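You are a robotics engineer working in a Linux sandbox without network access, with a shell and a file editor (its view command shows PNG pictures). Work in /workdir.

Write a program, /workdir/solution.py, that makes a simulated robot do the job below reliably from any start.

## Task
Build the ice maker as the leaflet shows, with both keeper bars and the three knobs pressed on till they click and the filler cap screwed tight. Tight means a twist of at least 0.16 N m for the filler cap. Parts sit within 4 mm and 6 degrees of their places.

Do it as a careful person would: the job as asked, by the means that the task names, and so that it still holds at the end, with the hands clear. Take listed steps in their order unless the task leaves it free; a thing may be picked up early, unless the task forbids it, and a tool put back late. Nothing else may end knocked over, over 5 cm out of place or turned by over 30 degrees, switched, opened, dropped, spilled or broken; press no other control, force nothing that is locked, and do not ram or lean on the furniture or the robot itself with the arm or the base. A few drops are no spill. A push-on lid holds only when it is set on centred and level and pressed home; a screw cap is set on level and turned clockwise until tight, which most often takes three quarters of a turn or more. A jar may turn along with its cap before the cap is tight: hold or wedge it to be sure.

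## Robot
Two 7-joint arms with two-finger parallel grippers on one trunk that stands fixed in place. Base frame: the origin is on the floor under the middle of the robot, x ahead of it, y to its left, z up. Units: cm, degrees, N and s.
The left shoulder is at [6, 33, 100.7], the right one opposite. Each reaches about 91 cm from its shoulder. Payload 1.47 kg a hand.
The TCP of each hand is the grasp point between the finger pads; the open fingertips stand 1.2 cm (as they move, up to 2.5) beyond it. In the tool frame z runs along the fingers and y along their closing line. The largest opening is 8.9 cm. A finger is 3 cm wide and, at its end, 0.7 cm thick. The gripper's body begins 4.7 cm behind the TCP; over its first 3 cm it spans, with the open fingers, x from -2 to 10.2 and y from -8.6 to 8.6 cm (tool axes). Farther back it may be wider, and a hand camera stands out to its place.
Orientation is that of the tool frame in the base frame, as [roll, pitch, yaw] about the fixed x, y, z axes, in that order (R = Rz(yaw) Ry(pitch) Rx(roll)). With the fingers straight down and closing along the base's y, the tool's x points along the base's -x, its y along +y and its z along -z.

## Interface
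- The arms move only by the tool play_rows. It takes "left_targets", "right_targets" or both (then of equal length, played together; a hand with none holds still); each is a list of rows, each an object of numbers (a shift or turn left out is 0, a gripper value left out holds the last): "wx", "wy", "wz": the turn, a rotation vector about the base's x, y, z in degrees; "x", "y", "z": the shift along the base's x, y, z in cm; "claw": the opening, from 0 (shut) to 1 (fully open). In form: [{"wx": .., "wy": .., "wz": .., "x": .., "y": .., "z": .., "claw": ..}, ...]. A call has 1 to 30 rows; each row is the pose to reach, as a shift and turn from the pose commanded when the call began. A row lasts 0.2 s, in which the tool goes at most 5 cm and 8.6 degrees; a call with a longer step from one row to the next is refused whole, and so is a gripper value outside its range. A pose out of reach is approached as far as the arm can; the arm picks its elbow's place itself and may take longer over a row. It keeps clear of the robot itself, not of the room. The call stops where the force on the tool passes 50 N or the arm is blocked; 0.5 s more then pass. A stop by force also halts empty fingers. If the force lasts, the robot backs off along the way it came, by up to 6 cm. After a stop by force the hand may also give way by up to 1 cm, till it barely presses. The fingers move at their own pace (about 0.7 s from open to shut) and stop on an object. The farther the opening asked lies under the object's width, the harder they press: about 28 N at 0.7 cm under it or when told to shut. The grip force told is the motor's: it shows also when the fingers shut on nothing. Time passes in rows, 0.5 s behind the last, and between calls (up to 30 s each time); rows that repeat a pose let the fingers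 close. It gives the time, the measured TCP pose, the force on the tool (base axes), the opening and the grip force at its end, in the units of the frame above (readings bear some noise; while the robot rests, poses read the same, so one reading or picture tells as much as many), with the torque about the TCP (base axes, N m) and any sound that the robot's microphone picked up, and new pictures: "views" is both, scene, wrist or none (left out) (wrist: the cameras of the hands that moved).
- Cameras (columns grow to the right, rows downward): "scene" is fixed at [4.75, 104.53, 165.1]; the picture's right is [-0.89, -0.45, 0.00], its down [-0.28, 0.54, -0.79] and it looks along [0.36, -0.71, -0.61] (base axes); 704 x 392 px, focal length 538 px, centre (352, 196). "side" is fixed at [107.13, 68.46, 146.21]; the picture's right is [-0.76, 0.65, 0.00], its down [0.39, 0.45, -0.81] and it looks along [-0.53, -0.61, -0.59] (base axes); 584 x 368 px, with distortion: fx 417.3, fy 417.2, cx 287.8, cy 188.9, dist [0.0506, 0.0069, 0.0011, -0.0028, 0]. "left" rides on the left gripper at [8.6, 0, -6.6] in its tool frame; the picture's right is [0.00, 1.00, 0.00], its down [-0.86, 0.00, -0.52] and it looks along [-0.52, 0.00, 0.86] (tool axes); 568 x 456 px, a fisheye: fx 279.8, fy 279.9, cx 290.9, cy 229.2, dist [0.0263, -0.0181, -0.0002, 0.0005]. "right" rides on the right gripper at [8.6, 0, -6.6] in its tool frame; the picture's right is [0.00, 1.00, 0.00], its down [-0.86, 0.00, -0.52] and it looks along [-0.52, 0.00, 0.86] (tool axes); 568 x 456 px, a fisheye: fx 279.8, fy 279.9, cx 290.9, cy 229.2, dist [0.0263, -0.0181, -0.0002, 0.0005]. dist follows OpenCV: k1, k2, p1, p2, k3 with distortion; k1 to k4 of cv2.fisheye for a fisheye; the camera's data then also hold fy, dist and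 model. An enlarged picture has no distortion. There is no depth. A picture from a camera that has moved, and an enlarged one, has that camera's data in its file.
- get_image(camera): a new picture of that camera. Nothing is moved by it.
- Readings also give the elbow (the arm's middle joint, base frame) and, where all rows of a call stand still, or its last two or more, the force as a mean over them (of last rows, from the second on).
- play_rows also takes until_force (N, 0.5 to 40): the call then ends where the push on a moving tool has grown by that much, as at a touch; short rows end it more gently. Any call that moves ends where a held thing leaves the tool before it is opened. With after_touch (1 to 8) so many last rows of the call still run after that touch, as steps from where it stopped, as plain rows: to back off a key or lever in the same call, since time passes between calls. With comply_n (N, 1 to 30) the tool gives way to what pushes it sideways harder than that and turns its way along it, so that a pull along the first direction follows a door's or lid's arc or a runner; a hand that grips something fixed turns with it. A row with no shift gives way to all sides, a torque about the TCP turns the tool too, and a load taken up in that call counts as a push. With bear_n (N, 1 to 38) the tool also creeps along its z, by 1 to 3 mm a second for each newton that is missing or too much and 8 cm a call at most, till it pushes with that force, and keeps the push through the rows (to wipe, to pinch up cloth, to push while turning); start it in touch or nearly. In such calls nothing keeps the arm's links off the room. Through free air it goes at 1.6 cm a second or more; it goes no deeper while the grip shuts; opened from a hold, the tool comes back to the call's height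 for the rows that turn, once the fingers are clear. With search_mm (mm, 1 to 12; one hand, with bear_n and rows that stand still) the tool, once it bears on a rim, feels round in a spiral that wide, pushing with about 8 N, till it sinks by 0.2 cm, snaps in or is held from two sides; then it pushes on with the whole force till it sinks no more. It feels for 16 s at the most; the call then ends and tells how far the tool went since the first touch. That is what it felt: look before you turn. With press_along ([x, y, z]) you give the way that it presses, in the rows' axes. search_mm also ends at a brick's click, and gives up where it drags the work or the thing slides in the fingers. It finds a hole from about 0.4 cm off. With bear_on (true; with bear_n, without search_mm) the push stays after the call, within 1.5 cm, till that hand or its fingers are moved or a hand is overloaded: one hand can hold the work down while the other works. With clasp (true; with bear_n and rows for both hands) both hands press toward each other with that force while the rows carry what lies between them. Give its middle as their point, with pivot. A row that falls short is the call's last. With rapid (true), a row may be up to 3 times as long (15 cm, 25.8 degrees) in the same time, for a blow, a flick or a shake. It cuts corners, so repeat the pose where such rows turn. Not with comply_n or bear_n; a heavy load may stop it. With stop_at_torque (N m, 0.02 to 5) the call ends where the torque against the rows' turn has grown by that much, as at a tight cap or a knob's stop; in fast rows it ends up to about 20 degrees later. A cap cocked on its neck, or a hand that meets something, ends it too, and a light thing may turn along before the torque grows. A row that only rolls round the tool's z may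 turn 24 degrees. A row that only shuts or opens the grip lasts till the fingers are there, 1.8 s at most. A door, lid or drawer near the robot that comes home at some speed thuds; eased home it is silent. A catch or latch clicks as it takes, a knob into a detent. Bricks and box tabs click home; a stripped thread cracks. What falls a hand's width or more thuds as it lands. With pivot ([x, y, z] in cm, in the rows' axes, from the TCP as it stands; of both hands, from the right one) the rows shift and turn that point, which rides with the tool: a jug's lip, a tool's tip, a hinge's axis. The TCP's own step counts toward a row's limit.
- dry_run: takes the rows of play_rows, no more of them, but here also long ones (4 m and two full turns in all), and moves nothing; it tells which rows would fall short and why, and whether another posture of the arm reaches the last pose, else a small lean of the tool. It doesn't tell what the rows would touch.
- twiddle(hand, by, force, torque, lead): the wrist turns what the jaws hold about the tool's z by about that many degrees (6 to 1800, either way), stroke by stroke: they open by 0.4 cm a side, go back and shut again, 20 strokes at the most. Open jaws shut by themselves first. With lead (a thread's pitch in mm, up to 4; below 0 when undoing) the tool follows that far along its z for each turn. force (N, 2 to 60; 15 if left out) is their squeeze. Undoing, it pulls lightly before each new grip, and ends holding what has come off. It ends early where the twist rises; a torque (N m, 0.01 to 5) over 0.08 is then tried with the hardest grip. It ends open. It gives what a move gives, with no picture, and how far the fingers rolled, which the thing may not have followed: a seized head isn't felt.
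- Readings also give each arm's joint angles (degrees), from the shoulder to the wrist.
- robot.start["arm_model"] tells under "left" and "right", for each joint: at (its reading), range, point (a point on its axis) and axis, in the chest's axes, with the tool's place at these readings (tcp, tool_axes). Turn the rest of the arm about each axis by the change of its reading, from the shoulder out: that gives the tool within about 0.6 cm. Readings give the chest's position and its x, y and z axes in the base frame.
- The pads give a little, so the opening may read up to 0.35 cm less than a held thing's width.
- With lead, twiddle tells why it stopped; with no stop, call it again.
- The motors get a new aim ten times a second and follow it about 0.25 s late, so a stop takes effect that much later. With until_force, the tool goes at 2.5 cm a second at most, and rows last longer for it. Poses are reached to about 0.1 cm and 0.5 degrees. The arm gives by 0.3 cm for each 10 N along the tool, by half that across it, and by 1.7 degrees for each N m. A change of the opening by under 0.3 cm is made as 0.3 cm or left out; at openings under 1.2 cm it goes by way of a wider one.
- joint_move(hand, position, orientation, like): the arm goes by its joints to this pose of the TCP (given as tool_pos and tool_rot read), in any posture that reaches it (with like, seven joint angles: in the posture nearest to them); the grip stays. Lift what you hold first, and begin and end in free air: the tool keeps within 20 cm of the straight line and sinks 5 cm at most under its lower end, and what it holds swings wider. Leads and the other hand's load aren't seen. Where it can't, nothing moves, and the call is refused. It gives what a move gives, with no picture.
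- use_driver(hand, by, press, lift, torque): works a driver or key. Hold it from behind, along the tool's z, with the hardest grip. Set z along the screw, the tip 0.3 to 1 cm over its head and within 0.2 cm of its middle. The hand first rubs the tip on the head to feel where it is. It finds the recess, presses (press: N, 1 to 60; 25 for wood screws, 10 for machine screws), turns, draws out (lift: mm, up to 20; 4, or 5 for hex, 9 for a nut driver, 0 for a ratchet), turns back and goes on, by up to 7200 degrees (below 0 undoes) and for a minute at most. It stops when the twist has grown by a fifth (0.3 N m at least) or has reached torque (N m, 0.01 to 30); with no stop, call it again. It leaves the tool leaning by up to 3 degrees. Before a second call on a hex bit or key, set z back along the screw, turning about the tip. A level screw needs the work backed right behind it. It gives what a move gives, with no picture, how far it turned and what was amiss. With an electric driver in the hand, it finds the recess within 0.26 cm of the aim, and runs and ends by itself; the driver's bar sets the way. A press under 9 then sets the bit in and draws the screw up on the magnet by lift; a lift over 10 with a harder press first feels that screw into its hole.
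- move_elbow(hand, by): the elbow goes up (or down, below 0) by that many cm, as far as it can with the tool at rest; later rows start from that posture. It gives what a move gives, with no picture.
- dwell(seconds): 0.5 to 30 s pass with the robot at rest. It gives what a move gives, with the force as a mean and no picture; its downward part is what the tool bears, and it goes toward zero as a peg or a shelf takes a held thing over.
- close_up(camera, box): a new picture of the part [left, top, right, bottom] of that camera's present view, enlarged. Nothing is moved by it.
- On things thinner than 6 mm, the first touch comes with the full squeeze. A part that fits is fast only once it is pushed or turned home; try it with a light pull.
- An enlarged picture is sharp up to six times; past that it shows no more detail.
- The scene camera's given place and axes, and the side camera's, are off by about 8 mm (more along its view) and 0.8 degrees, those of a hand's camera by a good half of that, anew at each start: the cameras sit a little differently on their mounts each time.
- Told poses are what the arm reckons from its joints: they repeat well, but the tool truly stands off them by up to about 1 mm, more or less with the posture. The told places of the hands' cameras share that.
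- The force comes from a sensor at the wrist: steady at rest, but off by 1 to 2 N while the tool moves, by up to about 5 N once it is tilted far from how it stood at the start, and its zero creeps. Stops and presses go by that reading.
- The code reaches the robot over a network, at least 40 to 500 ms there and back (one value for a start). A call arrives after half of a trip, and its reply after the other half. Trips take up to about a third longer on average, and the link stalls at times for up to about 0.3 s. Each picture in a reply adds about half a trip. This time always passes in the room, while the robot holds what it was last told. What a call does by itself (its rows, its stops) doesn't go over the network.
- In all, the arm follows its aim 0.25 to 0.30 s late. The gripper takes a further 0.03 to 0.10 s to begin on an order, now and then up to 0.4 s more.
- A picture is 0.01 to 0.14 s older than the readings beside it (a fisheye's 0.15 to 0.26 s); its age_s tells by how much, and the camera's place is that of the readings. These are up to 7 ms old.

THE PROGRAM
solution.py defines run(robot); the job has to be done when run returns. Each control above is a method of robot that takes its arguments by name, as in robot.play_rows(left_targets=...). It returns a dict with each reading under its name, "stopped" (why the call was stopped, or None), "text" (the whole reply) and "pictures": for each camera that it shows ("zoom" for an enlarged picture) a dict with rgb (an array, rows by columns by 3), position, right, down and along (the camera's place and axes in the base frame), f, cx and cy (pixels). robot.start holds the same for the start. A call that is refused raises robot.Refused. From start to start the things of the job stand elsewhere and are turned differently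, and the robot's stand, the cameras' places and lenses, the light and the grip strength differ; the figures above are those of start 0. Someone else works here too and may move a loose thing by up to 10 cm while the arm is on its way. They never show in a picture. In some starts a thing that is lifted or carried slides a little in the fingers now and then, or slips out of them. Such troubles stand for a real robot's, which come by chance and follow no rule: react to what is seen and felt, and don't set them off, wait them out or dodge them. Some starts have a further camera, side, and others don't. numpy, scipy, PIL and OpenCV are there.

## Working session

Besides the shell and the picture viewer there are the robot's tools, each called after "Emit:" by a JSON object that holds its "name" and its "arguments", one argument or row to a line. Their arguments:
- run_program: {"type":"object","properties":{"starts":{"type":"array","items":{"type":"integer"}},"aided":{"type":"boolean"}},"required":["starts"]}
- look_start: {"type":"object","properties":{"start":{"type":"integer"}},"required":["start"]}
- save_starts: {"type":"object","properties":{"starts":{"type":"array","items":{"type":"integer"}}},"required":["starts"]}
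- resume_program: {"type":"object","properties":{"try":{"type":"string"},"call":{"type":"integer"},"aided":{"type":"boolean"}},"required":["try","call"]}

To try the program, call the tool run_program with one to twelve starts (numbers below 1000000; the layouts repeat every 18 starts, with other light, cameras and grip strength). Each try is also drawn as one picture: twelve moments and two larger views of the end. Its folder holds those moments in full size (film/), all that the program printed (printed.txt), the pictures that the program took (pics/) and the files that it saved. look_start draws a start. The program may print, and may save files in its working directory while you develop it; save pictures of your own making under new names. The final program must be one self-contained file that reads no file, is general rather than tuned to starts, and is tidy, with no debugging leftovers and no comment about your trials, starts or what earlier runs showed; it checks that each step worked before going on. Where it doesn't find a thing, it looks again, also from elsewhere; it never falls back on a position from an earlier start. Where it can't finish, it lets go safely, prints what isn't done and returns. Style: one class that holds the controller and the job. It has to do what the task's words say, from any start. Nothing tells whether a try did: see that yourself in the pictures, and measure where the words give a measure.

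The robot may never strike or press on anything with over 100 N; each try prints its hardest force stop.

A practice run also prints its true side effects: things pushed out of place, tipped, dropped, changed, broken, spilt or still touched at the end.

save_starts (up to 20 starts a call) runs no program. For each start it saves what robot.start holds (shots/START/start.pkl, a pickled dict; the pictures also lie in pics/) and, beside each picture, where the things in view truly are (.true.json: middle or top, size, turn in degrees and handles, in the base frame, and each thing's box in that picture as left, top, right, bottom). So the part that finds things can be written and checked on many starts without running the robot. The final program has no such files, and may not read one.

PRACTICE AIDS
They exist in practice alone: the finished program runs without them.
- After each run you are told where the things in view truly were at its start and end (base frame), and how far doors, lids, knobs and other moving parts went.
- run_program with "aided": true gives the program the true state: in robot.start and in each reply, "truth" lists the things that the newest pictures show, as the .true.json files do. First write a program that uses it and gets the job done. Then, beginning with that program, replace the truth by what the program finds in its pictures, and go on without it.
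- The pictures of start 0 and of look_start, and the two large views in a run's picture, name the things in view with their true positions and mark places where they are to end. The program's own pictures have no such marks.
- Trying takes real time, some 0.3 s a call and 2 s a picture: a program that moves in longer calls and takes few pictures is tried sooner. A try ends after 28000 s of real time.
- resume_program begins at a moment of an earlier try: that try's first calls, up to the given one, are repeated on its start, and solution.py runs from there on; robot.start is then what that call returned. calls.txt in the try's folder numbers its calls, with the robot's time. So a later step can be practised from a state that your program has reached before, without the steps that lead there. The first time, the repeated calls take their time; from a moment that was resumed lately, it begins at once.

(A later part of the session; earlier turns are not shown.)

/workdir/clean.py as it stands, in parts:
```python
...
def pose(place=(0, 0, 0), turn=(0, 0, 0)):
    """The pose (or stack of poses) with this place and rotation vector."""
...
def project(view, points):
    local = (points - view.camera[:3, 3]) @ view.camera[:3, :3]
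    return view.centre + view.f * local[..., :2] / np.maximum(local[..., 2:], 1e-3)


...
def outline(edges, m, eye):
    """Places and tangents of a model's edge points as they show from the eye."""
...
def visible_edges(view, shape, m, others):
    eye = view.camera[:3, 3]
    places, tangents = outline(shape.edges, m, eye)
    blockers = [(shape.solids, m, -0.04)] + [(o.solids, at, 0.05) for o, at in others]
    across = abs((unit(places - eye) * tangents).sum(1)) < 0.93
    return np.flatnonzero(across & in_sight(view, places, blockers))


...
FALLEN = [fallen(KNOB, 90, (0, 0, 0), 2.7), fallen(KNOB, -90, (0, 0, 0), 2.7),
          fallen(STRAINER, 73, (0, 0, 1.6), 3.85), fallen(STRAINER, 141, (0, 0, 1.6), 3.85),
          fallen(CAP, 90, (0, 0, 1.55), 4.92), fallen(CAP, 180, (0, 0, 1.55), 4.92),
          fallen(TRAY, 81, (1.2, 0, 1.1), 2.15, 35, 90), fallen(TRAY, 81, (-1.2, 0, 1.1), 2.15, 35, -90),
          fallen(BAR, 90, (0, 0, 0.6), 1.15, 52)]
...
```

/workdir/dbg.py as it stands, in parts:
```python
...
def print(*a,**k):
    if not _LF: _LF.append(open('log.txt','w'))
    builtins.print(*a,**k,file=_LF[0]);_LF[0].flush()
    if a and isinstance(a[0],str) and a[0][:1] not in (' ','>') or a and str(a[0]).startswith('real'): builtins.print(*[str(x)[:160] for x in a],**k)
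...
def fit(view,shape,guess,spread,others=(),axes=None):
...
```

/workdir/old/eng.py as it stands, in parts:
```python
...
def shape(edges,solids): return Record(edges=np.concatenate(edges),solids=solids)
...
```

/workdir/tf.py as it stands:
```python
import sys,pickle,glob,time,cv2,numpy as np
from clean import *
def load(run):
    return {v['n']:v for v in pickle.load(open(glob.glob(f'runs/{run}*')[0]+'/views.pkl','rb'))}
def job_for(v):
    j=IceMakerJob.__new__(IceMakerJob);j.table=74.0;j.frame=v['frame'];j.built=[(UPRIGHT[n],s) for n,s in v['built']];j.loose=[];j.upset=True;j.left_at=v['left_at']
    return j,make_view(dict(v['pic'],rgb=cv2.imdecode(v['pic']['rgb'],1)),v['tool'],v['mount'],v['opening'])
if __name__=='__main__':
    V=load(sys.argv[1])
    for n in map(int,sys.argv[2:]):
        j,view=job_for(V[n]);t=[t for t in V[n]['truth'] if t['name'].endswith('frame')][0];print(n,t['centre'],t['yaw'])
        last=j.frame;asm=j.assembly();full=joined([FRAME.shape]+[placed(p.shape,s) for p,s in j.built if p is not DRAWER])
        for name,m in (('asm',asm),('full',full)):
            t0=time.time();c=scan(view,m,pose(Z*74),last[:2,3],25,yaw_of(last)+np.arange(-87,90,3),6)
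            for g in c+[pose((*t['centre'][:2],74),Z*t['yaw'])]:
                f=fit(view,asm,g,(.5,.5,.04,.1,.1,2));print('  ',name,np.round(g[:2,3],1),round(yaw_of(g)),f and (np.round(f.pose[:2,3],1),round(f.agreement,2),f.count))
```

Emit:
{"name": "run_program", "arguments": {
  "starts": [111,114,118,119,120,122,123,125],
  "aided": true
}}

```text
start 111: the program ran to its end; ended at 915 s after 487 calls; force stops 0; side effects: none; picture: runs/028_start111/film.png
truly, at the start (base frame, cm): ice maker frame middle [54.8, 4.9, 80.0], turned -1.0 degrees; ice drawer middle [47.3, 34.0, 77.0], turned -93.0 degrees; ice tray middle [63.1, -14.2, 76.5], turned -90.0 degrees; ice tray middle [63.1, -23.0, 76.5], turned -90.0 degrees; ice tray middle [63.2, -31.8, 76.5], turned -90.0 degrees; ice maker cover middle [65.2, 33.0, 76.8], turned -93.0 degrees; water strainer middle [41.5, -28.0, 76.3], turned -90.0 degrees; keeper bar middle [51.6, -23.0, 75.4], turned -90.0 degrees; keeper bar middle [47.4, -23.0, 75.4], turned -90.0 degrees; twist knob middle [41.2, -11.2, 76.2], turned -90.0 degrees; twist knob middle [41.2, -16.8, 76.2], turned -90.0 degrees; twist knob middle [41.2, -22.4, 76.2], turned -90.0 degrees; filler cap middle [41.5, -34.4, 76.3], turned -90.0 degrees; ice maker parts board middle [55.0, -23.0, 74.5], turned -90.0 degrees
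truly, at the end (base frame, cm): ice maker frame middle [48.9, 10.1, 80.0], turned 0.0 degrees; ice drawer middle [48.9, 9.3, 76.7], turned 0.0 degrees; ice tray middle [55.5, 9.0, 82.3], turned 0.0 degrees; ice tray middle [48.9, 8.9, 82.3], turned 0.0 degrees; ice tray middle [42.3, 8.9, 82.3], turned 0.0 degrees; ice maker cover middle [49.0, 10.0, 86.2], turned -180.0 degrees; water strainer middle [49.1, 9.9, 88.2], turned -60.0 degrees; keeper bar middle [48.9, 16.4, 83.8], turned -180.0 degrees; keeper bar middle [48.9, 3.8, 83.8], turned -180.0 degrees; twist knob middle [55.5, 1.4, 82.4], turned 0.0 degrees; twist knob middle [49.0, 1.3, 82.4], turned 0.0 degrees; twist knob middle [42.3, 1.4, 82.4], turned 0.0 degrees; filler cap middle [49.0, 10.0, 88.8], turned 130.0 degrees; ice maker parts board middle [55.0, -23.0, 74.5], turned -90.0 degrees; ice maker top board middle [56.3, 33.5, 74.4], turned -93.0 degrees; lemon curd jar middle [41.5, 73.5, 76.1], turned -90.0 degrees
moving the frame: it is not where it was
keeper bar: it slipped out (emulated)
knob: stopped in row 20 (right hand): the held thing left the tool; the commanded pose is now the measured one
The ice maker is built.
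real 1782 s, cpu 151 s, pictures 65, calls 487, 229 MB

start 114: the program ran to its end; ended at 1774 s after 633 calls; force stops 0; side effects: none; picture: runs/028_start114/film.png
truly, at the start (base frame, cm): ice maker frame middle [62.6, 9.7, 80.0], turned -18.0 degrees; ice drawer middle [53.2, 41.0, 77.0], turned -91.0 degrees; ice tray middle [67.7, -9.0, 76.5], turned -87.0 degrees; ice tray middle [68.2, -17.8, 76.5], turned -87.0 degrees; ice tray middle [68.7, -26.5, 76.5], turned -87.0 degrees; ice maker cover middle [71.1, 40.7, 76.8], turned -91.0 degrees; water strainer middle [46.9, -24.0, 76.3], turned -87.0 degrees; keeper bar middle [56.7, -18.4, 75.4], turned -87.0 degrees; keeper bar middle [52.5, -18.7, 75.4], turned -87.0 degrees; twist knob middle [45.7, -7.2, 76.2], turned -87.0 degrees; twist knob middle [46.0, -12.8, 76.2], turned -87.0 degrees; twist knob middle [46.3, -18.4, 76.2], turned -87.0 degrees; filler cap middle [47.3, -30.4, 76.3], turned -87.0 degrees; ice maker parts board middle [60.1, -18.2, 74.5], turned -87.0 degrees; ice maker top board middle [62.2, 40.9, 74.4], turned -91.0 degrees
truly, at the end (base frame, cm): ice maker frame middle [50.3, 17.4, 80.0], turned 1.0 degrees; ice drawer middle [50.5, 16.6, 76.7], turned 1.0 degrees; ice tray middle [56.9, 16.4, 82.3], turned 2.0 degrees; ice tray middle [50.3, 16.3, 82.3], turned 2.0 degrees; ice tray middle [43.7, 16.0, 82.3], turned 1.0 degrees; ice maker cover middle [71.1, 40.7, 76.8], turned -91.0 degrees; water strainer middle [46.9, -24.0, 76.3], turned -87.0 degrees; keeper bar middle [50.1, 23.7, 83.8], turned -179.0 degrees; keeper bar middle [48.8, 5.1, 74.6], turned 174.0 degrees; twist knob middle [45.7, -7.2, 76.2], turned -87.0 degrees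; twist knob middle [46.0, -12.8, 76.2], turned -87.0 degrees; twist knob middle [46.3, -18.4, 76.2], turned -87.0 degrees; filler cap middle [47.3, -30.4, 76.3], turned -87.0 degrees; ice maker top board middle [62.2, 40.9, 74.4], turned -91.0 degrees; ice maker parts board middle [60.1, -18.2, 74.5], turned -87.0 degrees; lemon curd jar middle [46.5, 78.5, 76.1], turned -90.0 degrees
keeper bar: it slipped out (emulated)
keeper bar: it slipped out (emulated)
keeper bar: the fingers met something
keeper bar: the fingers met something
keeper bar: the fingers met something
keeper bar: the grip missed
keeper bar: the grip missed
keeper bar: the grip missed
keeper bar: the grip missed
keeper bar: the grip missed
keeper bar: the grip missed
Stopped: keeper bar has failed too often
Not done: keeper bar, knob, cover, strainer, filler cap, screwing the cap tight
real 3325 s, cpu 902 s, pictures 145, calls 633, 271 MB

start 118: the program ran to its end; ended at 960 s after 500 calls; force stops 0; side effects: none; picture: runs/028_start118/film.png
truly, at the start (base frame, cm): ice maker frame middle [66.9, 12.3, 80.0], turned -85.0 degrees; ice drawer middle [54.0, 41.8, 77.0], turned 83.0 degrees; ice tray middle [71.4, -9.0, 76.5], turned -87.0 degrees; ice tray middle [71.9, -17.8, 76.5], turned -87.0 degrees; ice tray middle [72.4, -26.6, 76.5], turned -87.0 degrees; ice maker cover middle [74.8, 37.3, 76.8], turned -89.0 degrees; water strainer middle [50.6, -24.0, 76.3], turned -87.0 degrees; keeper bar middle [60.4, -18.4, 75.4], turned -87.0 degrees; keeper bar middle [56.2, -18.6, 75.4], turned -87.0 degrees; twist knob middle [49.4, -7.2, 76.2], turned -87.0 degrees; twist knob middle [49.7, -12.8, 76.2], turned -87.0 degrees; twist knob middle [50.0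, -18.4, 76.2], turned -87.0 degrees; filler cap middle [50.9, -30.3, 76.3], turned -87.0 degrees; ice maker parts board middle [63.8, -18.2, 74.5], turned -87.0 degrees
truly, at the end (base frame, cm): ice maker frame middle [55.9, 18.6, 80.0], turned 2.0 degrees; ice drawer middle [55.9, 17.7, 76.7], turned 1.0 degrees; ice tray middle [62.5, 17.7, 82.3], turned 2.0 degrees; ice tray middle [55.9, 17.5, 82.3], turned 2.0 degrees; ice tray middle [49.3, 17.3, 82.3], turned 1.0 degrees; ice maker cover middle [56.0, 18.5, 86.2], turned -178.0 degrees; water strainer middle [56.1, 18.5, 88.2], turned -56.0 degrees; keeper bar middle [55.7, 24.9, 83.8], turned -178.0 degrees; keeper bar middle [56.1, 12.3, 83.8], turned -178.0 degrees; twist knob middle [62.7, 10.2, 82.4], turned 2.0 degrees; twist knob middle [56.1, 10.0, 82.4], turned 2.0 degrees; twist knob middle [49.5, 9.8, 82.4], turned 1.0 degrees; filler cap middle [56.0, 18.5, 88.8], turned 133.0 degrees; ice maker parts board middle [63.8, -18.2, 74.5], turned -87.0 degrees; ice maker top board middle [65.8, 40.1, 74.4], turned -100.0 degrees; lemon curd jar middle [51.5, 78.5, 76.1], turned -90.0 degrees
keeper bar: it slipped out (emulated)
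keeper bar: the fingers met something
The ice maker is built.
real 1725 s, cpu 148 s, pictures 65, calls 500, 232 MB

start 119: the program ran to its end; ended at 1014 s after 450 calls; force stops 0; side effects: none; picture: runs/028_start119/film.png
truly, at the start (base frame, cm): ice maker frame middle [71.3, 6.6, 80.0], turned 96.0 degrees; ice drawer middle [53.2, 25.2, 77.0], turned -91.0 degrees; ice tray middle [71.3, -14.1, 76.5], turned -88.0 degrees; ice tray middle [71.6, -22.9, 76.5], turned -88.0 degrees; ice tray middle [71.9, -31.7, 76.5], turned -88.0 degrees; ice maker cover middle [73.9, 35.0, 76.8], turned -90.0 degrees; water strainer middle [50.1, -28.6, 76.3], turned -88.0 degrees; keeper bar middle [60.0, -23.3, 75.4], turned -88.0 degrees; keeper bar middle [55.9, -23.4, 75.4], turned -88.0 degrees; twist knob middle [49.3, -11.8, 76.2], turned -88.0 degrees; twist knob middle [49.5, -17.4, 76.2], turned -88.0 degrees; twist knob middle [49.6, -23.0, 76.2], turned -88.0 degrees; filler cap middle [50.3, -35.0, 76.3], turned -88.0 degrees; ice maker top board middle [65.0, 35.0, 74.4], turned -90.0 degrees
truly, at the end (base frame, cm): ice maker frame middle [56.7, 4.3, 80.0], turned 1.0 degrees; ice drawer middle [56.5, 3.5, 76.7], turned 1.0 degrees; ice tray middle [63.2, 3.2, 82.3], turned 1.0 degrees; ice tray middle [56.7, 3.3, 82.3], turned 1.0 degrees; ice tray middle [50.1, 3.1, 82.3], turned 1.0 degrees; ice maker cover middle [73.9, 35.0, 76.8], turned -90.0 degrees; water strainer middle [50.1, -28.6, 76.3], turned -88.0 degrees; keeper bar middle [56.6, 10.6, 83.8], turned -179.0 degrees; keeper bar middle [56.8, -2.0, 83.8], turned -179.0 degrees; twist knob middle [69.2, 6.9, 75.1], turned 10.0 degrees; twist knob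 middle [63.4, -4.4, 82.4], turned 1.0 degrees; twist knob middle [56.8, -4.3, 82.4], turned 1.0 degrees; filler cap middle [50.3, -35.0, 76.3], turned -88.0 degrees; ice maker parts board middle [63.4, -23.2, 74.5], turned -88.0 degrees; lemon curd jar middle [51.5, 73.5, 76.1], turned -90.0 degrees; ice maker top board middle [65.0, 35.0, 74.4], turned -90.0 degrees
knob: it slipped out (emulated)
knob: the fingers met something
knob: the fingers met something
knob: the fingers met something
knob: it is not to be seen
knob: it is not to be seen
Stopped: knob has failed too often
Not done: knob, cover, strainer, filler cap, screwing the cap tight
real 1923 s, cpu 349 s, pictures 82, calls 450, 237 MB

start 120: the program ran to its end; ended at 1927 s after 654 calls; force stops 0; side effects: none; picture: runs/028_start120/film.png
truly, at the start (base frame, cm): ice maker frame middle [49.9, 5.8, 80.0], turned 38.0 degrees; ice drawer middle [37.4, 35.2, 77.0], turned 96.0 degrees; ice tray middle [58.1, -19.2, 76.5], turned -90.0 degrees; ice tray middle [58.1, -28.0, 76.5], turned -90.0 degrees; ice tray middle [58.1, -36.8, 76.5], turned -90.0 degrees; ice maker cover middle [58.6, 29.7, 76.8], turned -5.0 degrees; water strainer middle [36.5, -33.0, 76.3], turned -90.0 degrees; keeper bar middle [46.6, -28.0, 75.4], turned -90.0 degrees; keeper bar middle [41.8, -17.8, 75.4], turned 95.0 degrees; twist knob middle [36.2, -16.2, 76.2], turned -90.0 degrees; twist knob middle [36.2, -21.8, 76.2], turned -90.0 degrees; twist knob middle [36.2, -27.4, 76.2], turned -90.0 degrees; filler cap middle [36.5, -39.4, 76.3], turned -90.0 degrees; ice maker parts board middle [50.0, -28.0, 74.5], turned -90.0 degrees; ice maker leaflet middle [82.7, -6.6, 87.3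], turned -80.0 degrees
truly, at the end (base frame, cm): ice maker frame middle [45.9, 11.8, 80.0], turned 3.0 degrees; ice drawer middle [46.1, 10.9, 76.7], turned 2.0 degrees; ice tray middle [52.6, 10.9, 82.3], turned 3.0 degrees; ice tray middle [46.0, 10.7, 82.3], turned 3.0 degrees; ice tray middle [39.4, 10.4, 82.3], turned 3.0 degrees; ice maker cover middle [58.6, 29.7, 76.8], turned -5.0 degrees; water strainer middle [36.5, -33.0, 76.3], turned -90.0 degrees; keeper bar middle [46.3, 5.5, 83.8], turned -177.0 degrees; keeper bar middle [45.6, 18.0, 83.8], turned 3.0 degrees; twist knob middle [46.3, 3.1, 82.4], turned 3.0 degrees; twist knob middle [53.0, 3.4, 82.4], turned 3.0 degrees; twist knob middle [33.3, 21.3, 75.1], turned -30.0 degrees; filler cap middle [36.5, -39.4, 76.3], turned -90.0 degrees; ice maker parts board middle [50.0, -28.0, 74.5], turned -90.0 degrees; ice maker top board middle [49.1, 34.4, 74.4], turned -93.0 degrees; pepper relish jar middle [44.7, 68.5, 76.1], turned -99.0 degrees
keeper bar: it slipped out (emulated)
keeper bar: it slipped out (emulated)
knob: it slipped out (emulated)
knob: the fingers met something
knob: the fingers met something
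knob: the fingers met something
knob: the grip missed
knob: it is not to be seen
knob: it is not to be seen
knob: the fingers met something
knob: it is not to be seen
Stopped: knob has failed too often
Not done: knob, cover, strainer, filler cap, screwing the cap tight
real 3286 s, cpu 742 s, pictures 122, calls 654, 256 MB

start 122: the program ran to its end; ended at 2029 s after 903 calls; force stops 3, the hardest at 50 N; side effects: none; picture: runs/028_start122/film.png
truly, at the start (base frame, cm): ice maker frame middle [54.1, 10.7, 80.0], turned -101.0 degrees; ice drawer middle [37.1, 49.2, 77.0], turned -111.0 degrees; ice tray middle [61.0, -8.7, 76.5], turned -90.0 degrees; ice tray middle [61.0, -17.5, 76.5], turned -90.0 degrees; ice tray middle [61.0, -26.3, 76.5], turned -90.0 degrees; ice maker cover middle [60.8, 40.9, 76.8], turned -91.0 degrees; water strainer middle [39.4, -22.6, 76.3], turned -90.0 degrees; keeper bar middle [49.5, -17.6, 75.4], turned -90.0 degrees; keeper bar middle [45.3, -17.6, 75.4], turned -90.0 degrees; twist knob middle [39.1, -5.8, 76.2], turned -90.0 degrees; twist knob middle [39.1, -11.4, 76.2], turned -90.0 degrees; twist knob middle [39.1, -17.0, 76.2], turned -90.0 degrees; filler cap middle [35.5, -29.7, 76.1], turned 71.0 degrees; ice maker parts board middle [52.9, -17.6, 74.5], turned -90.0 degrees
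truly, at the end (base frame, cm): ice maker frame middle [42.6, 16.2, 80.0], turned 2.0 degrees; ice drawer middle [42.8, 15.3, 76.7], turned 2.0 degrees; ice tray middle [49.3, 15.4, 82.3], turned 2.0 degrees; ice tray middle [42.7, 15.1, 82.3], turned 2.0 degrees; ice tray middle [36.1, 14.9, 82.3], turned 2.0 degrees; ice maker cover middle [42.7, 16.1, 86.2], turned -178.0 degrees; water strainer middle [42.7, 16.2, 88.2], turned -58.0 degrees; keeper bar middle [42.9, 9.9, 83.8], turned -178.0 degrees; keeper bar middle [42.4, 22.5, 83.8], turned -178.0 degrees; twist knob middle [49.6, 7.8, 82.4], turned 2.0 degrees; twist knob middle [43.0, 7.6, 82.4], turned 2.0 degrees; twist knob middle [36.4, 7.3, 82.4], turned 2.0 degrees; filler cap middle [42.7, 16.1, 88.8], turned -68.0 degrees; ice maker top board middle [51.9, 41.0, 74.4], turned -91.0 degrees; ice maker parts board middle [52.9, -17.6, 74.5], turned -90.0 degrees; pepper relish jar middle [44.7, 78.5, 76.1], turned -99.0 degrees
keeper bar: it slipped out (emulated)
keeper bar: the fingers met something
keeper bar: the fingers met something
keeper bar: the holes missed the pegs
keeper bar: the grip missed
keeper bar: the grip missed
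keeper bar: the grip missed
keeper bar: stopped (right hand): the force on the tool passed its limit at 50 N (the readings are from after the stop); the commanded pose is now the measured 
keeper bar: stopped (right hand): the force on the tool passed its limit at 50 N (the readings are from after the stop); the commanded pose is now the measured 
keeper bar: the grip missed
keeper bar: the grip missed
keeper bar: stopped in row 3 (right hand): the force on the tool passed its limit at 50 N (the readings are from after the stop); the commanded pose is now the 
keeper bar: the grip missed
The ice maker is built.
real 3573 s, cpu 659 s, pictures 166, calls 903, 292 MB

start 123: the program ran to its end; ended at 1064 s after 493 calls; force stops 0; side effects: none; picture: runs/028_start123/film.png
truly, at the start (base frame, cm): ice maker frame middle [56.2, 13.3, 80.0], turned 90.0 degrees; ice drawer middle [37.2, 46.1, 77.0], turned 82.0 degrees; ice tray middle [58.0, -8.7, 76.5], turned -87.0 degrees; ice tray middle [58.5, -17.5, 76.5], turned -87.0 degrees; ice tray middle [58.9, -26.3, 76.5], turned -87.0 degrees; ice maker cover middle [61.9, 39.1, 76.7], turned 83.0 degrees; water strainer middle [37.1, -23.7, 76.3], turned -87.0 degrees; keeper bar middle [47.0, -18.1, 75.4], turned -87.0 degrees; keeper bar middle [41.6, -11.4, 75.4], turned 92.0 degrees; twist knob middle [35.9, -6.9, 76.2], turned -87.0 degrees; twist knob middle [36.2, -12.5, 76.2], turned -87.0 degrees; twist knob middle [36.5, -18.1, 76.2], turned -87.0 degrees; filler cap middle [37.5, -30.1, 76.3], turned -87.0 degrees; ice maker parts board middle [50.3, -18.0, 74.5], turned -87.0 degrees
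truly, at the end (base frame, cm): ice maker frame middle [45.0, 17.4, 80.0], turned 1.0 degrees; ice drawer middle [45.0, 16.6, 76.7], turned 1.0 degrees; ice tray middle [51.6, 16.4, 82.3], turned 1.0 degrees; ice tray middle [45.0, 16.3, 82.3], turned 1.0 degrees; ice tray middle [38.4, 16.2, 82.3], turned 1.0 degrees; ice maker cover middle [45.1, 17.3, 86.2], turned 1.0 degrees; water strainer middle [45.0, 17.4, 88.2], turned -56.0 degrees; keeper bar middle [44.9, 23.7, 83.8], turned -179.0 degrees; keeper bar middle [45.1, 11.1, 83.8], turned 1.0 degrees; twist knob middle [51.7, 8.9, 82.4], turned 1.0 degrees; twist knob middle [45.1, 8.7, 82.4], turned 1.0 degrees; twist knob middle [38.5, 8.6, 82.4], turned 1.0 degrees; filler cap middle [45.1, 17.3, 88.8], turned 128.0 degrees; ice maker top board middle [50.0, 42.6, 74.4], turned -95.0 degrees; ice maker parts board middle [50.3, -18.0, 74.5], turned -87.0 degrees; pepper relish jar middle [44.7, 78.5, 76.1], turned -99.0 degrees
keeper bar: it slipped out (emulated)
The ice maker is built.
real 1842 s, cpu 130 s, pictures 64, calls 493, 227 MB

start 125: the program ran to its end; ended at 1771 s after 694 calls; force stops 0; side effects: none; picture: runs/028_start125/film.png
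truly, at the start (base frame, cm): ice maker frame middle [58.7, 6.3, 80.0], turned -19.0 degrees; ice drawer middle [52.5, 38.8, 77.0], turned -104.0 degrees; ice tray middle [68.1, -14.2, 76.5], turned -90.0 degrees; ice tray middle [68.1, -23.0, 76.5], turned -90.0 degrees; ice tray middle [68.1, -31.8, 76.5], turned -90.0 degrees; ice maker cover middle [69.9, 34.4, 76.8], turned -104.0 degrees; water strainer middle [46.5, -28.0, 76.3], turned -90.0 degrees; keeper bar middle [56.6, -23.0, 75.4], turned -90.0 degrees; keeper bar middle [52.4, -23.0, 75.4], turned -90.0 degrees; twist knob middle [46.2, -11.2, 76.2], turned -90.0 degrees; twist knob middle [46.2, -16.8, 76.2], turned -90.0 degrees; twist knob middle [46.2, -22.4, 76.2], turned -90.0 degrees; filler cap middle [46.5, -34.4, 76.3], turned -90.0 degrees; ice maker parts board middle [60.0, -23.0, 74.5], turned -90.0 degrees
truly, at the end (base frame, cm): ice maker frame middle [52.0, 14.0, 80.0], turned 0.0 degrees; ice drawer middle [52.1, 13.1, 76.7], turned -1.0 degrees; ice tray middle [58.6, 12.7, 82.3], turned -1.0 degrees; ice tray middle [52.0, 12.9, 82.3], turned 0.0 degrees; ice tray middle [45.4, 12.9, 82.3], turned -1.0 degrees; ice maker cover middle [69.9, 34.4, 76.8], turned -104.0 degrees; water strainer middle [46.5, -28.0, 76.3], turned -90.0 degrees; keeper bar middle [53.5, -3.2, 74.7], turned 180.0 degrees; keeper bar middle [52.1, 20.3, 83.8], turned 179.0 degrees; twist knob middle [46.2, -11.2, 76.2], turned -90.0 degrees; twist knob middle [46.2, -16.8, 76.2], turned -90.0 degrees; twist knob middle [46.2, -22.4, 76.2], turned -90.0 degrees; filler cap middle [46.5, -34.4, 76.3], turned -90.0 degrees; ice maker parts board middle [60.0, -23.0, 74.5], turned -90.0 degrees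; ice maker top board middle [61.2, 36.6, 74.4], turned -104.0 degrees; lemon curd jar middle [46.5, 73.5, 76.1], turned -90.0 degrees
keeper bar: it slipped out (emulated)
keeper bar: the grip missed
keeper bar: the grip missed
keeper bar: the grip missed
keeper bar: the grip missed
keeper bar: the grip missed
keeper bar: the grip missed
keeper bar: the grip missed
keeper bar: the grip missed
keeper bar: the grip missed
keeper bar: the grip missed
keeper bar: the grip missed
keeper bar: the grip missed
keeper bar: the grip missed
Stopped: keeper bar has failed too often
Not done: keeper bar, knob, cover, strainer, filler cap, screwing the cap tight
real 3217 s, cpu 788 s, pictures 155, calls 694, 287 MB
```

```bash
cd /workdir && n=$(grep -n "DROP hemmed" runs/028_start125/log.txt | head -1 | cut -d: -f1); sed -n "$n,$((n+75))p" runs/028_start125/log.txt | cut -c1-240
```

```text
  DROP hemmed [1.68, -12.53, 14.02]
   c174 play_ r [53.69, -8.58, 90.78] [179.9, -0.1, 1.5] F[0.4, 0.1, -0.1] T[-0.03, 0.06, 0.0] w3.41 q[-89, -64, 86, 102, 64, 87, -13] e[-6, 113] t328  ['heard: thud']
   c175 play_ r [53.67, -8.58, 92.83] [179.9, -0.1, 1.5] F[0.6, -0.1, -0.2] T[0.01, 0.1, -0.01] w3.41 q[-89, -63, 85, 100, 62, 89, -12] e[-7, 114] t329  
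   c176 play_ r [53.67, -8.57, 92.82] [179.9, -0.1, 1.5] F[0.6, -0.1, -0.1] T[0.01, 0.09, 0.0] w0.00 q[-89, -63, 85, 100, 62, 89, -12] e[-7, 114] t330  
keeper bar: it slipped out (emulated)
> recover 
   c177 play_ r [53.67, -8.57, 92.82] [179.9, -0.1, 1.5] F[0.4, -0.1, -0.1] T[0.01, 0.06, -0.01] w1.49 q[-89, -63, 85, 100, 62, 89, -12] e[-7, 114] t331  
> find_frame 
   c178 play_ r [53.66, -8.59, 98.0] [179.9, -0.1, 1.5] F[0.5, 0.0, 0.1] T[-0.01, 0.08, 0.0] w1.49 q[-91, -60, 81, 95, 59, 94, -11] e[-8, 115] t332  
   c179 joint r [46.15, 4.0, 98.05] [-179.9, -19.9, -0.1] F[0.0, 0.6, 0.2] T[-0.08, 0.03, -0.02] w1.49 q[-56, -35, 91, 113, 28, 52, 25] e[-15, 124] t334  
   c180 play_ r [46.19, 3.92, 96.89] [179.6, -20.0, 0.1] F[0.4, 0.0, 0.2] T[0.0, 0.08, 0.0] w8.88 q[-57, -35, 92, 114, 29, 50, 25] e[-15, 124] t336  
    truth#30 [('frame', [52.0, 3.9, 80.0], 0.0, 0), ('drawer', [52.0, 3.1, 76.7], -1.0, 0)]
> bring keeper bar [0.0, 6.3, 9.2, 0]
   c182 play_ r [46.22, 3.88, 98.0] [179.6, -20.0, 0.1] F[0.4, -0.1, 0.2] T[0.02, 0.08, 0.01] w8.88 q[-56, -35, 91, 113, 28, 52, 25] e[-15, 124] t339  
   c183 joint r [47.82, -8.57, 98.05] [-179.9, -19.9, 0.0] F[0.1, 0.4, 0.2] T[-0.05, 0.03, -0.02] w8.88 q[-52, -46, 73, 126, 46, 55, 0] e[-13, 121] t340  
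   c184 play_ r [47.86, -8.65, 96.88] [-179.9, -19.9, -0.1] F[0.6, 0.4, 0.3] T[-0.07, 0.11, -0.01] w8.88 q[-53, -46, 74, 128, 47, 54, -1] e[-13, 121] t342  
    truth#31 [('bar', [53.5, -4.0, 74.7], -180.0, 90)]
  spot#31 [('keeper barSide', [53.5, -4.0, 74.8], 0, 1.17), ('keeper barSide', [38.8, -3.8, 74.9], -87, 1.14), ('keeper barSide', [41.6, -0.3, 81.4], 88, 1.03)]
> examine keeper bar [53.5, -4.0, 74.8, 0] [52.0, 10.2, 86.8, 0]
   c186 play_ r [47.81, -8.71, 98.01] [-179.9, -19.9, -0.1] F[0.0, 0.1, 0.1] T[-0.02, 0.01, 0.0] w8.88 q[-52, -46, 73, 127, 46, 55, 0] e[-13, 122] t373  
   c187 joint r [50.48, -3.99, 98.07] [179.8, 0.0, 0.0] F[0.2, 0.3, -0.1] T[-0.05, 0.03, 0.01] w8.88 q[-82, -42, 93, 97, 42, 81, 4] e[-12, 122] t374  
   c188 play_ r [50.48, -4.0, 88.87] [-180.0, 0.2, 0.3] F[-0.1, 0.2, 0.3] T[-0.04, 0.0, 0.01] w3.17 q[-84, -47, 101, 106, 49, 71, 0] e[-10, 119] t376  
    truth#32 [('bar', [53.5, -4.0, 74.7], -180.0, 90)]
    fit#32 keeper barSide at [53.28, -4.0, 75.34] [-0.6, -5.5, 0.3] moved [-0.21, 0.01, 0.59] [-0.6, -5.5, 0.1] a0.91 n211 t1.00 k1.0 s1.25
   c190 play_ r [50.5, -4.03, 98.13] [180.0, 0.1, 0.2] F[0.0, -0.1, 0.2] T[-0.01, 0.0, 0.0] w3.17 q[-83, -41, 94, 98, 42, 81, 4] e[-12, 122] t378  
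   c191 joint r [41.94, -30.01, 103.97] [179.9, -0.1, -0.2] F[0.0, 0.3, 0.1] T[-0.05, 0.0, 0.0] w3.17 q[-72, -50, 52, 124, 37, 91, -31] e[-12, 121] t380  
   c192 play_ r [42.05, -29.95, 104.06] [179.9, -0.1, 0.3] F[0.0, 0.1, 0.1] T[-0.02, 0.01, 0.0] w3.17 q[-72, -50, 53, 124, 37, 91, -31] e[-12, 121] t381  
   c193 joint l [41.59, 3.94, 98.03] [179.9, 0.0, -90.2] F[0.0, 0.3, 0.4] T[-0.03, -0.02, 0.01] w4.49 q[-55, 15, 101, 116, -16, 67, -37] e[35, 129] t385  
   c194 play_ l [41.56, 4.08, 91.63] [179.9, 0.0, -90.2] F[-0.1, 0.1, 0.1] T[0.01, -0.02, 0.01] w2.47 q[-43, 13, 85, 123, -15, 56, -39] e[34, 129] t386  
   c195 play_ l [41.64, 3.89, 86.66] [179.9, 0.0, -90.1] F[0.0, -0.1, 0.2] T[0.04, 0.0, 0.01] w2.47 q[-30, 18, 72, 126, -23, 50, -33] e[34, 127] t389 {'until_force': 5} 
   c196 play_ l [41.63, 3.9, 86.66] [179.9, 0.0, -90.2] F[-0.1, 0.2, 0.3] T[-0.03, -0.01, -0.02] w0.41 q[-30, 18, 72, 126, -23, 50, -33] e[34, 127] t390  
   c197 play_ l [41.62, 13.95, 86.66] [179.9, 0.0, -90.3] F[-0.7, -0.4, 0.5] T[0.07, -0.03, -0.08] w0.41 q[-73, 17, 102, 138, -23, 48, -44] e[39, 128] t395 {'until_force': 15} 
   c198 play_ l [41.62, 13.95, 86.68] [-179.9, 0.1, -90.3] F[0.0, 0.1, 0.4] T[-0.01, 0.0, 0.01] w2.47 q[-73, 17, 102, 138, -23, 48, -43] e[39, 128] t397  
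   c199 play_ l [41.61, 13.97, 97.96] [-179.8, 0.0, -90.3] F[-0.1, 0.1, 0.0] T[-0.01, -0.03, 0.0] w2.47 q[-84, 28, 121, 127, -25, 69, -40] e[43, 127] t398  
   c200 joint l [41.99, 48.02, 104.01] [-180.0, -0.2, 0.2] F[0.0, -0.3, 0.3] T[0.05, -0.01, 0.01] w2.47 q[14, -21, -31, 122, -11, 75, -12] e[37, 129] t402  
   c201 play_ l [42.02, 48.01, 104.02] [179.9, 0.3, -0.3] F[0.1, -0.2, 0.3] T[0.05, 0.0, 0.01] w2.47 q[14, -20, -31, 121, -10, 76, -13] e[37, 129] t403  
> find_frame 
   c202 joint r [46.2, 13.97, 98.03] [-179.9, -20.0, -0.1] F[0.4, 0.0, 0.3] T[-0.01, 0.06, 0.01] w3.17 q[-73, -38, 111, 93, 24, 57, 36] e[-12, 122] t405  
   c203 play_ r [46.09, 14.0, 96.9] [-179.9, -20.0, -0.1] F[0.1, -0.1, 0.3] T[0.01, 0.04, 0.02] w8.88 q[-72, -39, 111, 94, 25, 56, 36] e[-12, 122] t407  
    truth#33 [('frame', [52.0, 13.9, 80.0], 0.0, 0), ('drawer', [52.1, 13.1, 76.7], -1.0, 0)]
  MADE ROOM [51.95, 13.93, 74.03] -0.4
   c205 play_ r [46.09, 13.99, 98.05] [-179.9, -20.0, -0.1] F[0.2, 0.1, 0.3] T[-0.01, 0.05, 0.0] w8.88 q[-72, -38, 110, 93, 25, 57, 36] e[-12, 122] t410  
   c206 joint r [47.8, -8.54, 98.01] [-180.0, -20.2, -0.2] F[0.4, 0.3, 0.5] T[-0.05, 0.09, -0.01] w8.88 q[-52, -46, 73, 127, 46, 55, 0] e[-13, 121] t412  
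   c207 play_ r [47.83, -8.62, 96.92] [179.7, -19.8, 0.4] F[0.2, 0.2, 0.1] T[-0.03, 0.04, 0.0] w8.88 q[-53, -46, 75, 127, 46, 54, 0] e[-13, 121] t414  
    truth#34 [('bar', [53.5, -4.0, 74.7], -180.0, 90)]
  spot#34 [('keeper bar', [52.4, -23.0, 74.8], 90, 1.34), ('keeper barSide', [53.7, -4.4, 77.1], 0, 1.28), ('keeper barSide', [38.5, -7.4, 74.3], 89, 1.11)]
> examine keeper bar [53.3, -4.0, 75.3, 0] [52.0, 20.2, 86.8, 0]
   c209 play_ r [47.82, -8.61, 97.98] [179.8, -19.8, 0.4] F[0.2, -0.1, 0.4] T[0.01, 0.05, 0.01] w8.88 q[-52, -46, 73, 127, 45, 55, 0] e[-14, 122] t442  
   c210 joint r [50.11, -4.03, 97.99] [179.3, -5.5, 0.4] F[0.1, 0.0, 0.3] T[-0.01, 0.03, 0.0] w8.88 q[-75, -41, 90, 104, 41, 73, 5] e[-12, 122] t445  
   c211 play_ r [49.99, -4.01, 84.55] [179.3, -5.3, 0.4] F[-0.2, 0.2, 0.4] T[-0.04, -0.02, 0.01] w3.17 q[-80, -47, 104, 114, 52, 58, 0] e[-9, 119] t446  
    truth#35 [('bar', [53.5, -4.0, 74.7], -180.0, 90)]
    fit#35 keeper barSide at [53.38, -4.01, 76.2] [-0.2, 0.0, 0.3] moved [0.11, -0.01, 0.85] [0.4, 5.5, -0.0] a0.93 n268 t0.96 k1.0 s1.25
   c213 play_ r [53.41, -3.98, 83.44] [179.7, 0.0, 0.0] F[0.2, 0.0, -0.2] T[0.01, 0.03, 0.02] w3.17 q[-94, -50, 111, 102, 52, 65, 0] e[-9, 117] t448  
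   c214 play_ r [53.37, -3.95, 78.34] [179.8, 0.0, 0.6] F[0.1, -0.1, 0.2] T[0.0, 0.02, 0.01] w3.17 q[-96, -54, 115, 103, 56, 61, -3] e[-8, 115] t451 {'until_force': 5} 
   c215 play_ r [53.36, -3.96, 78.32] [179.8, 0.0, 0.5] F[0.1, 0.0, 0.1] T[0.0, 0.02, 0.01] w0.00 q[-96, -54, 115, 103, 56, 61, -3] e[-8, 115] t453  
keeper bar: the grip missed
> recover 
   c216 play_ r [53.36, -3.96, 78.32] [179.8, 0.0, 0.5] F[0.1, -0.1, 0.2] T[0.01, 0.02, 0.01] w1.49 q[-96, -54, 115, 103, 56, 61, -3] e[-8, 115] t454  
   c217 play_ r [53.45, -3.98, 83.46] [179.8, -0.1, 0.1] F[0.0, -0.1, 0.0] T[0.01, 0.01, 0.01] w1.49 q[-93, -50, 110, 102, 52, 65, 0] e[-9, 117] t456  
> find_frame 
   c218 play_ r [53.39, -3.97, 98.09] [179.8, -0.1, 0.1] F[-0.1, 0.1, 0.1] T[-0.02, -0.01, 0.0] w1.49 q[-91, -42, 100, 91, 41, 81, 5] e[-12, 121] t458  
   c219 joint r [46.17, 13.91, 98.09] [-179.9, -20.1, -0.3] F[0.5, -0.1, 0.5] T[0.01, 0.1, 0.01] w1.49 q[-72, -38, 111, 93, 24, 57, 37] e[-12, 122] t459  
   c220 play_ r [46.07, 13.84, 96.81] [179.9, -19.9, 0.1] F[0.5, -0.1, 0.4] T[0.01, 0.08, 0.02] w8.88 q[-72, -38, 111, 95, 25, 56, 36] e[-12, 122] t460  
    truth#36 [('frame', [52.0, 13.9, 80.0], 0.0, 0), ('drawer', [52.1, 13.1, 76.7], -1.0, 0)]
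> bring keeper bar [0.0, 6.3, 9.2, 0]
   c222 play_ r [46.09, 13.9, 98.08] [179.9, -19.9, 0.1] F[0.4, -0.1, 0.3] T[0.0, 0.08, 0.01] w8.88 q[-72, -38, 111, 93, 24, 57, 36] e[-12, 122] t463  
   c223 joint r [47.78, -8.58, 97.98] [-179.9, -20.1, 0.0] F[0.0, 0.4, 0.1] T[-0.06, 0.01, -0.01] w8.88 q[-52, -46, 73, 127, 46, 55, 0] e[-13, 121] t466  
   c224 play_ r [47.83, -8.56, 96.94] [-179.9, -20.1, -0.1] F[0.0, -0.2, 0.8] T[0.02, 0.04, 0.02] w8.88 q[-52, -46, 74, 128, 47, 54, 0] e[-13, 121] t467  
    truth#37 [('bar', [53.5, -4.0, 74.7], -180.0, 90)]
  spot#37 [('keeper barSide', [53.5, -4.0, 74.8], 0, 1.3), ('keeper bar', [52.4, -22.7, 75.7], 90, 1.23), ('keeper barSide', [38.7, -4.2, 74.6], -91, 1.08)]
> examine keeper bar [53.5, -4.0, 74.8, 0] [52.1, 20.2, 86.8, 0]
   c226 play_ r [47.83, -8.58, 98.09] [-179.9, -20.1, -0.1] F[0.3, 0.1, 0.2] T[-0.02, 0.05, 0.01] w8.88 q[-52, -46, 73, 127, 46, 55, 0] e[-13, 122] t498  
   c227 joint r [50.52, -4.07, 98.03] [-180.0, 0.1, 0.4] F[0.0, 0.0, 0.4] T[0.0, 0.01, 0.01] w8.88 q[-83, -42, 93, 98, 42, 81, 3] e[-12, 122] t501  
   c228 play_ r [50.46, -4.0, 83.89] [-179.8, -0.1, 0.0] F[0.3, 0.1, 0.0] T[-0.02, 0.05, 0.01] w3.17 q[-86, -49, 106, 109, 53, 65, -1] e[-9, 118] t503  
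    truth#38 [('bar', [53.5, -4.0, 74.7], -180.0, 90)]
    fit#38 keeper barSide at [53.16, -4.04, 75.83] [-0.2, -0.0, 0.3] moved [-0.35, -0.0, 1.08] [-0.1, -0.0, 0.0] a0.93 n269 t0.96 k1.0 s1.24
```

```bash
cd /workdir && cat raw.py && cat > t2.py <<'E'
from tf import *
V=load('028_start125');v=V[38];j,view=job_for(v);print([t for t in v['truth'] if 'bar' in t['name']])
way=FALLEN[-1];print(way.base)
for z in (74.72,75.0,75.3,75.8):
    f=fit(view,way.shape,pose((53.5,-4.0,z)),(.3,.3,.02,.1,.1,1));print(z,f.pose[:3,3].round(2),round(f.agreement,2),f.count,round(f.match,2),f.key)
f=fit(view,way.shape,pose((53.5,-4.0,74.72)),(.3,.3,.02,.1,.1,1))
im=cv2.resize(view.image.clip(0,255).astype(np.uint8),None,fx=2,fy=2,interpolation=cv2.INTER_CUBIC);raw=im.copy()
i=visible_edges(view,way.shape,f.pose,[]);P,T=outline(way.shape.edges[i],f.pose,view.camera[:3,3])
for p in project(view,P): cv2.circle(im,(int(p[0]*2+1),int(p[1]*2+1)),1,(255,0,0),-1)
cv2.imwrite('t.png',np.hstack([raw,im])[...,::-1]);print(im.shape)
E
python t2.py
```

```text
# raw.py out cols scale run:n[:boost] ...
import sys,pickle,glob,cv2,numpy as np
out,cols,sc=sys.argv[1],int(sys.argv[2]),float(sys.argv[3]);ims=[];C={}
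for a in sys.argv[4:]:
    r,n,*b=a.split(':')
    if r not in C: C[r]={l['n']:l for l in pickle.load(open(glob.glob(f'runs/{r}*')[0]+'/views.pkl','rb'))}
    im=cv2.imdecode(C[r][int(n)]['pic']['rgb'],1)[...,::-1].copy()
    if b: im=(np.clip(im/160.,0,1)**.6*255).astype(np.uint8)
    s=int(568*sc);k=s/max(im.shape[:2]);im=cv2.resize(im,None,fx=k,fy=k,interpolation=cv2.INTER_AREA);t=np.zeros((s,s,3),np.uint8);t[:im.shape[0],:im.shape[1]]=im[:s,:s]
    cv2.putText(t,a[4:],(3,12),0,.4,(0,255,255));ims.append(t)
while len(ims)%cols: ims.append(ims[0]*0)
cv2.imwrite(out,np.vstack([np.hstack(ims[i:i+cols]) for i in range(0,len(ims),cols)]))
[{'name': 'keeper bar', 'centre': [53.5, -4.0, 74.7], 'size': [20.0, 1.4, 1.2], 'yaw': -180.0, 'tilt': 90, 'foot_top_z': [74.0, 75.4]}, {'name': 'keeper bar', 'centre': [52.4, -23.0, 75.4], 'size': [20.0, 1.4, 1.2], 'yaw': -90.0, 'tilt': 0, 'foot_top_z': [74.8, 76.0]}]
0.7200000000000001
74.72 [53.44 -4.04 74.72] 0.7 269 0.67 1.0
75.0 [53.47 -4.04 75.01] 0.7 269 0.67 1.0
75.3 [53.37 -4.04 75.31] 0.75 269 0.72 1.0
75.8 [53.71 -4.03 75.8 ] 0.95 265 0.91 1.0
(1136, 1136, 3)
```

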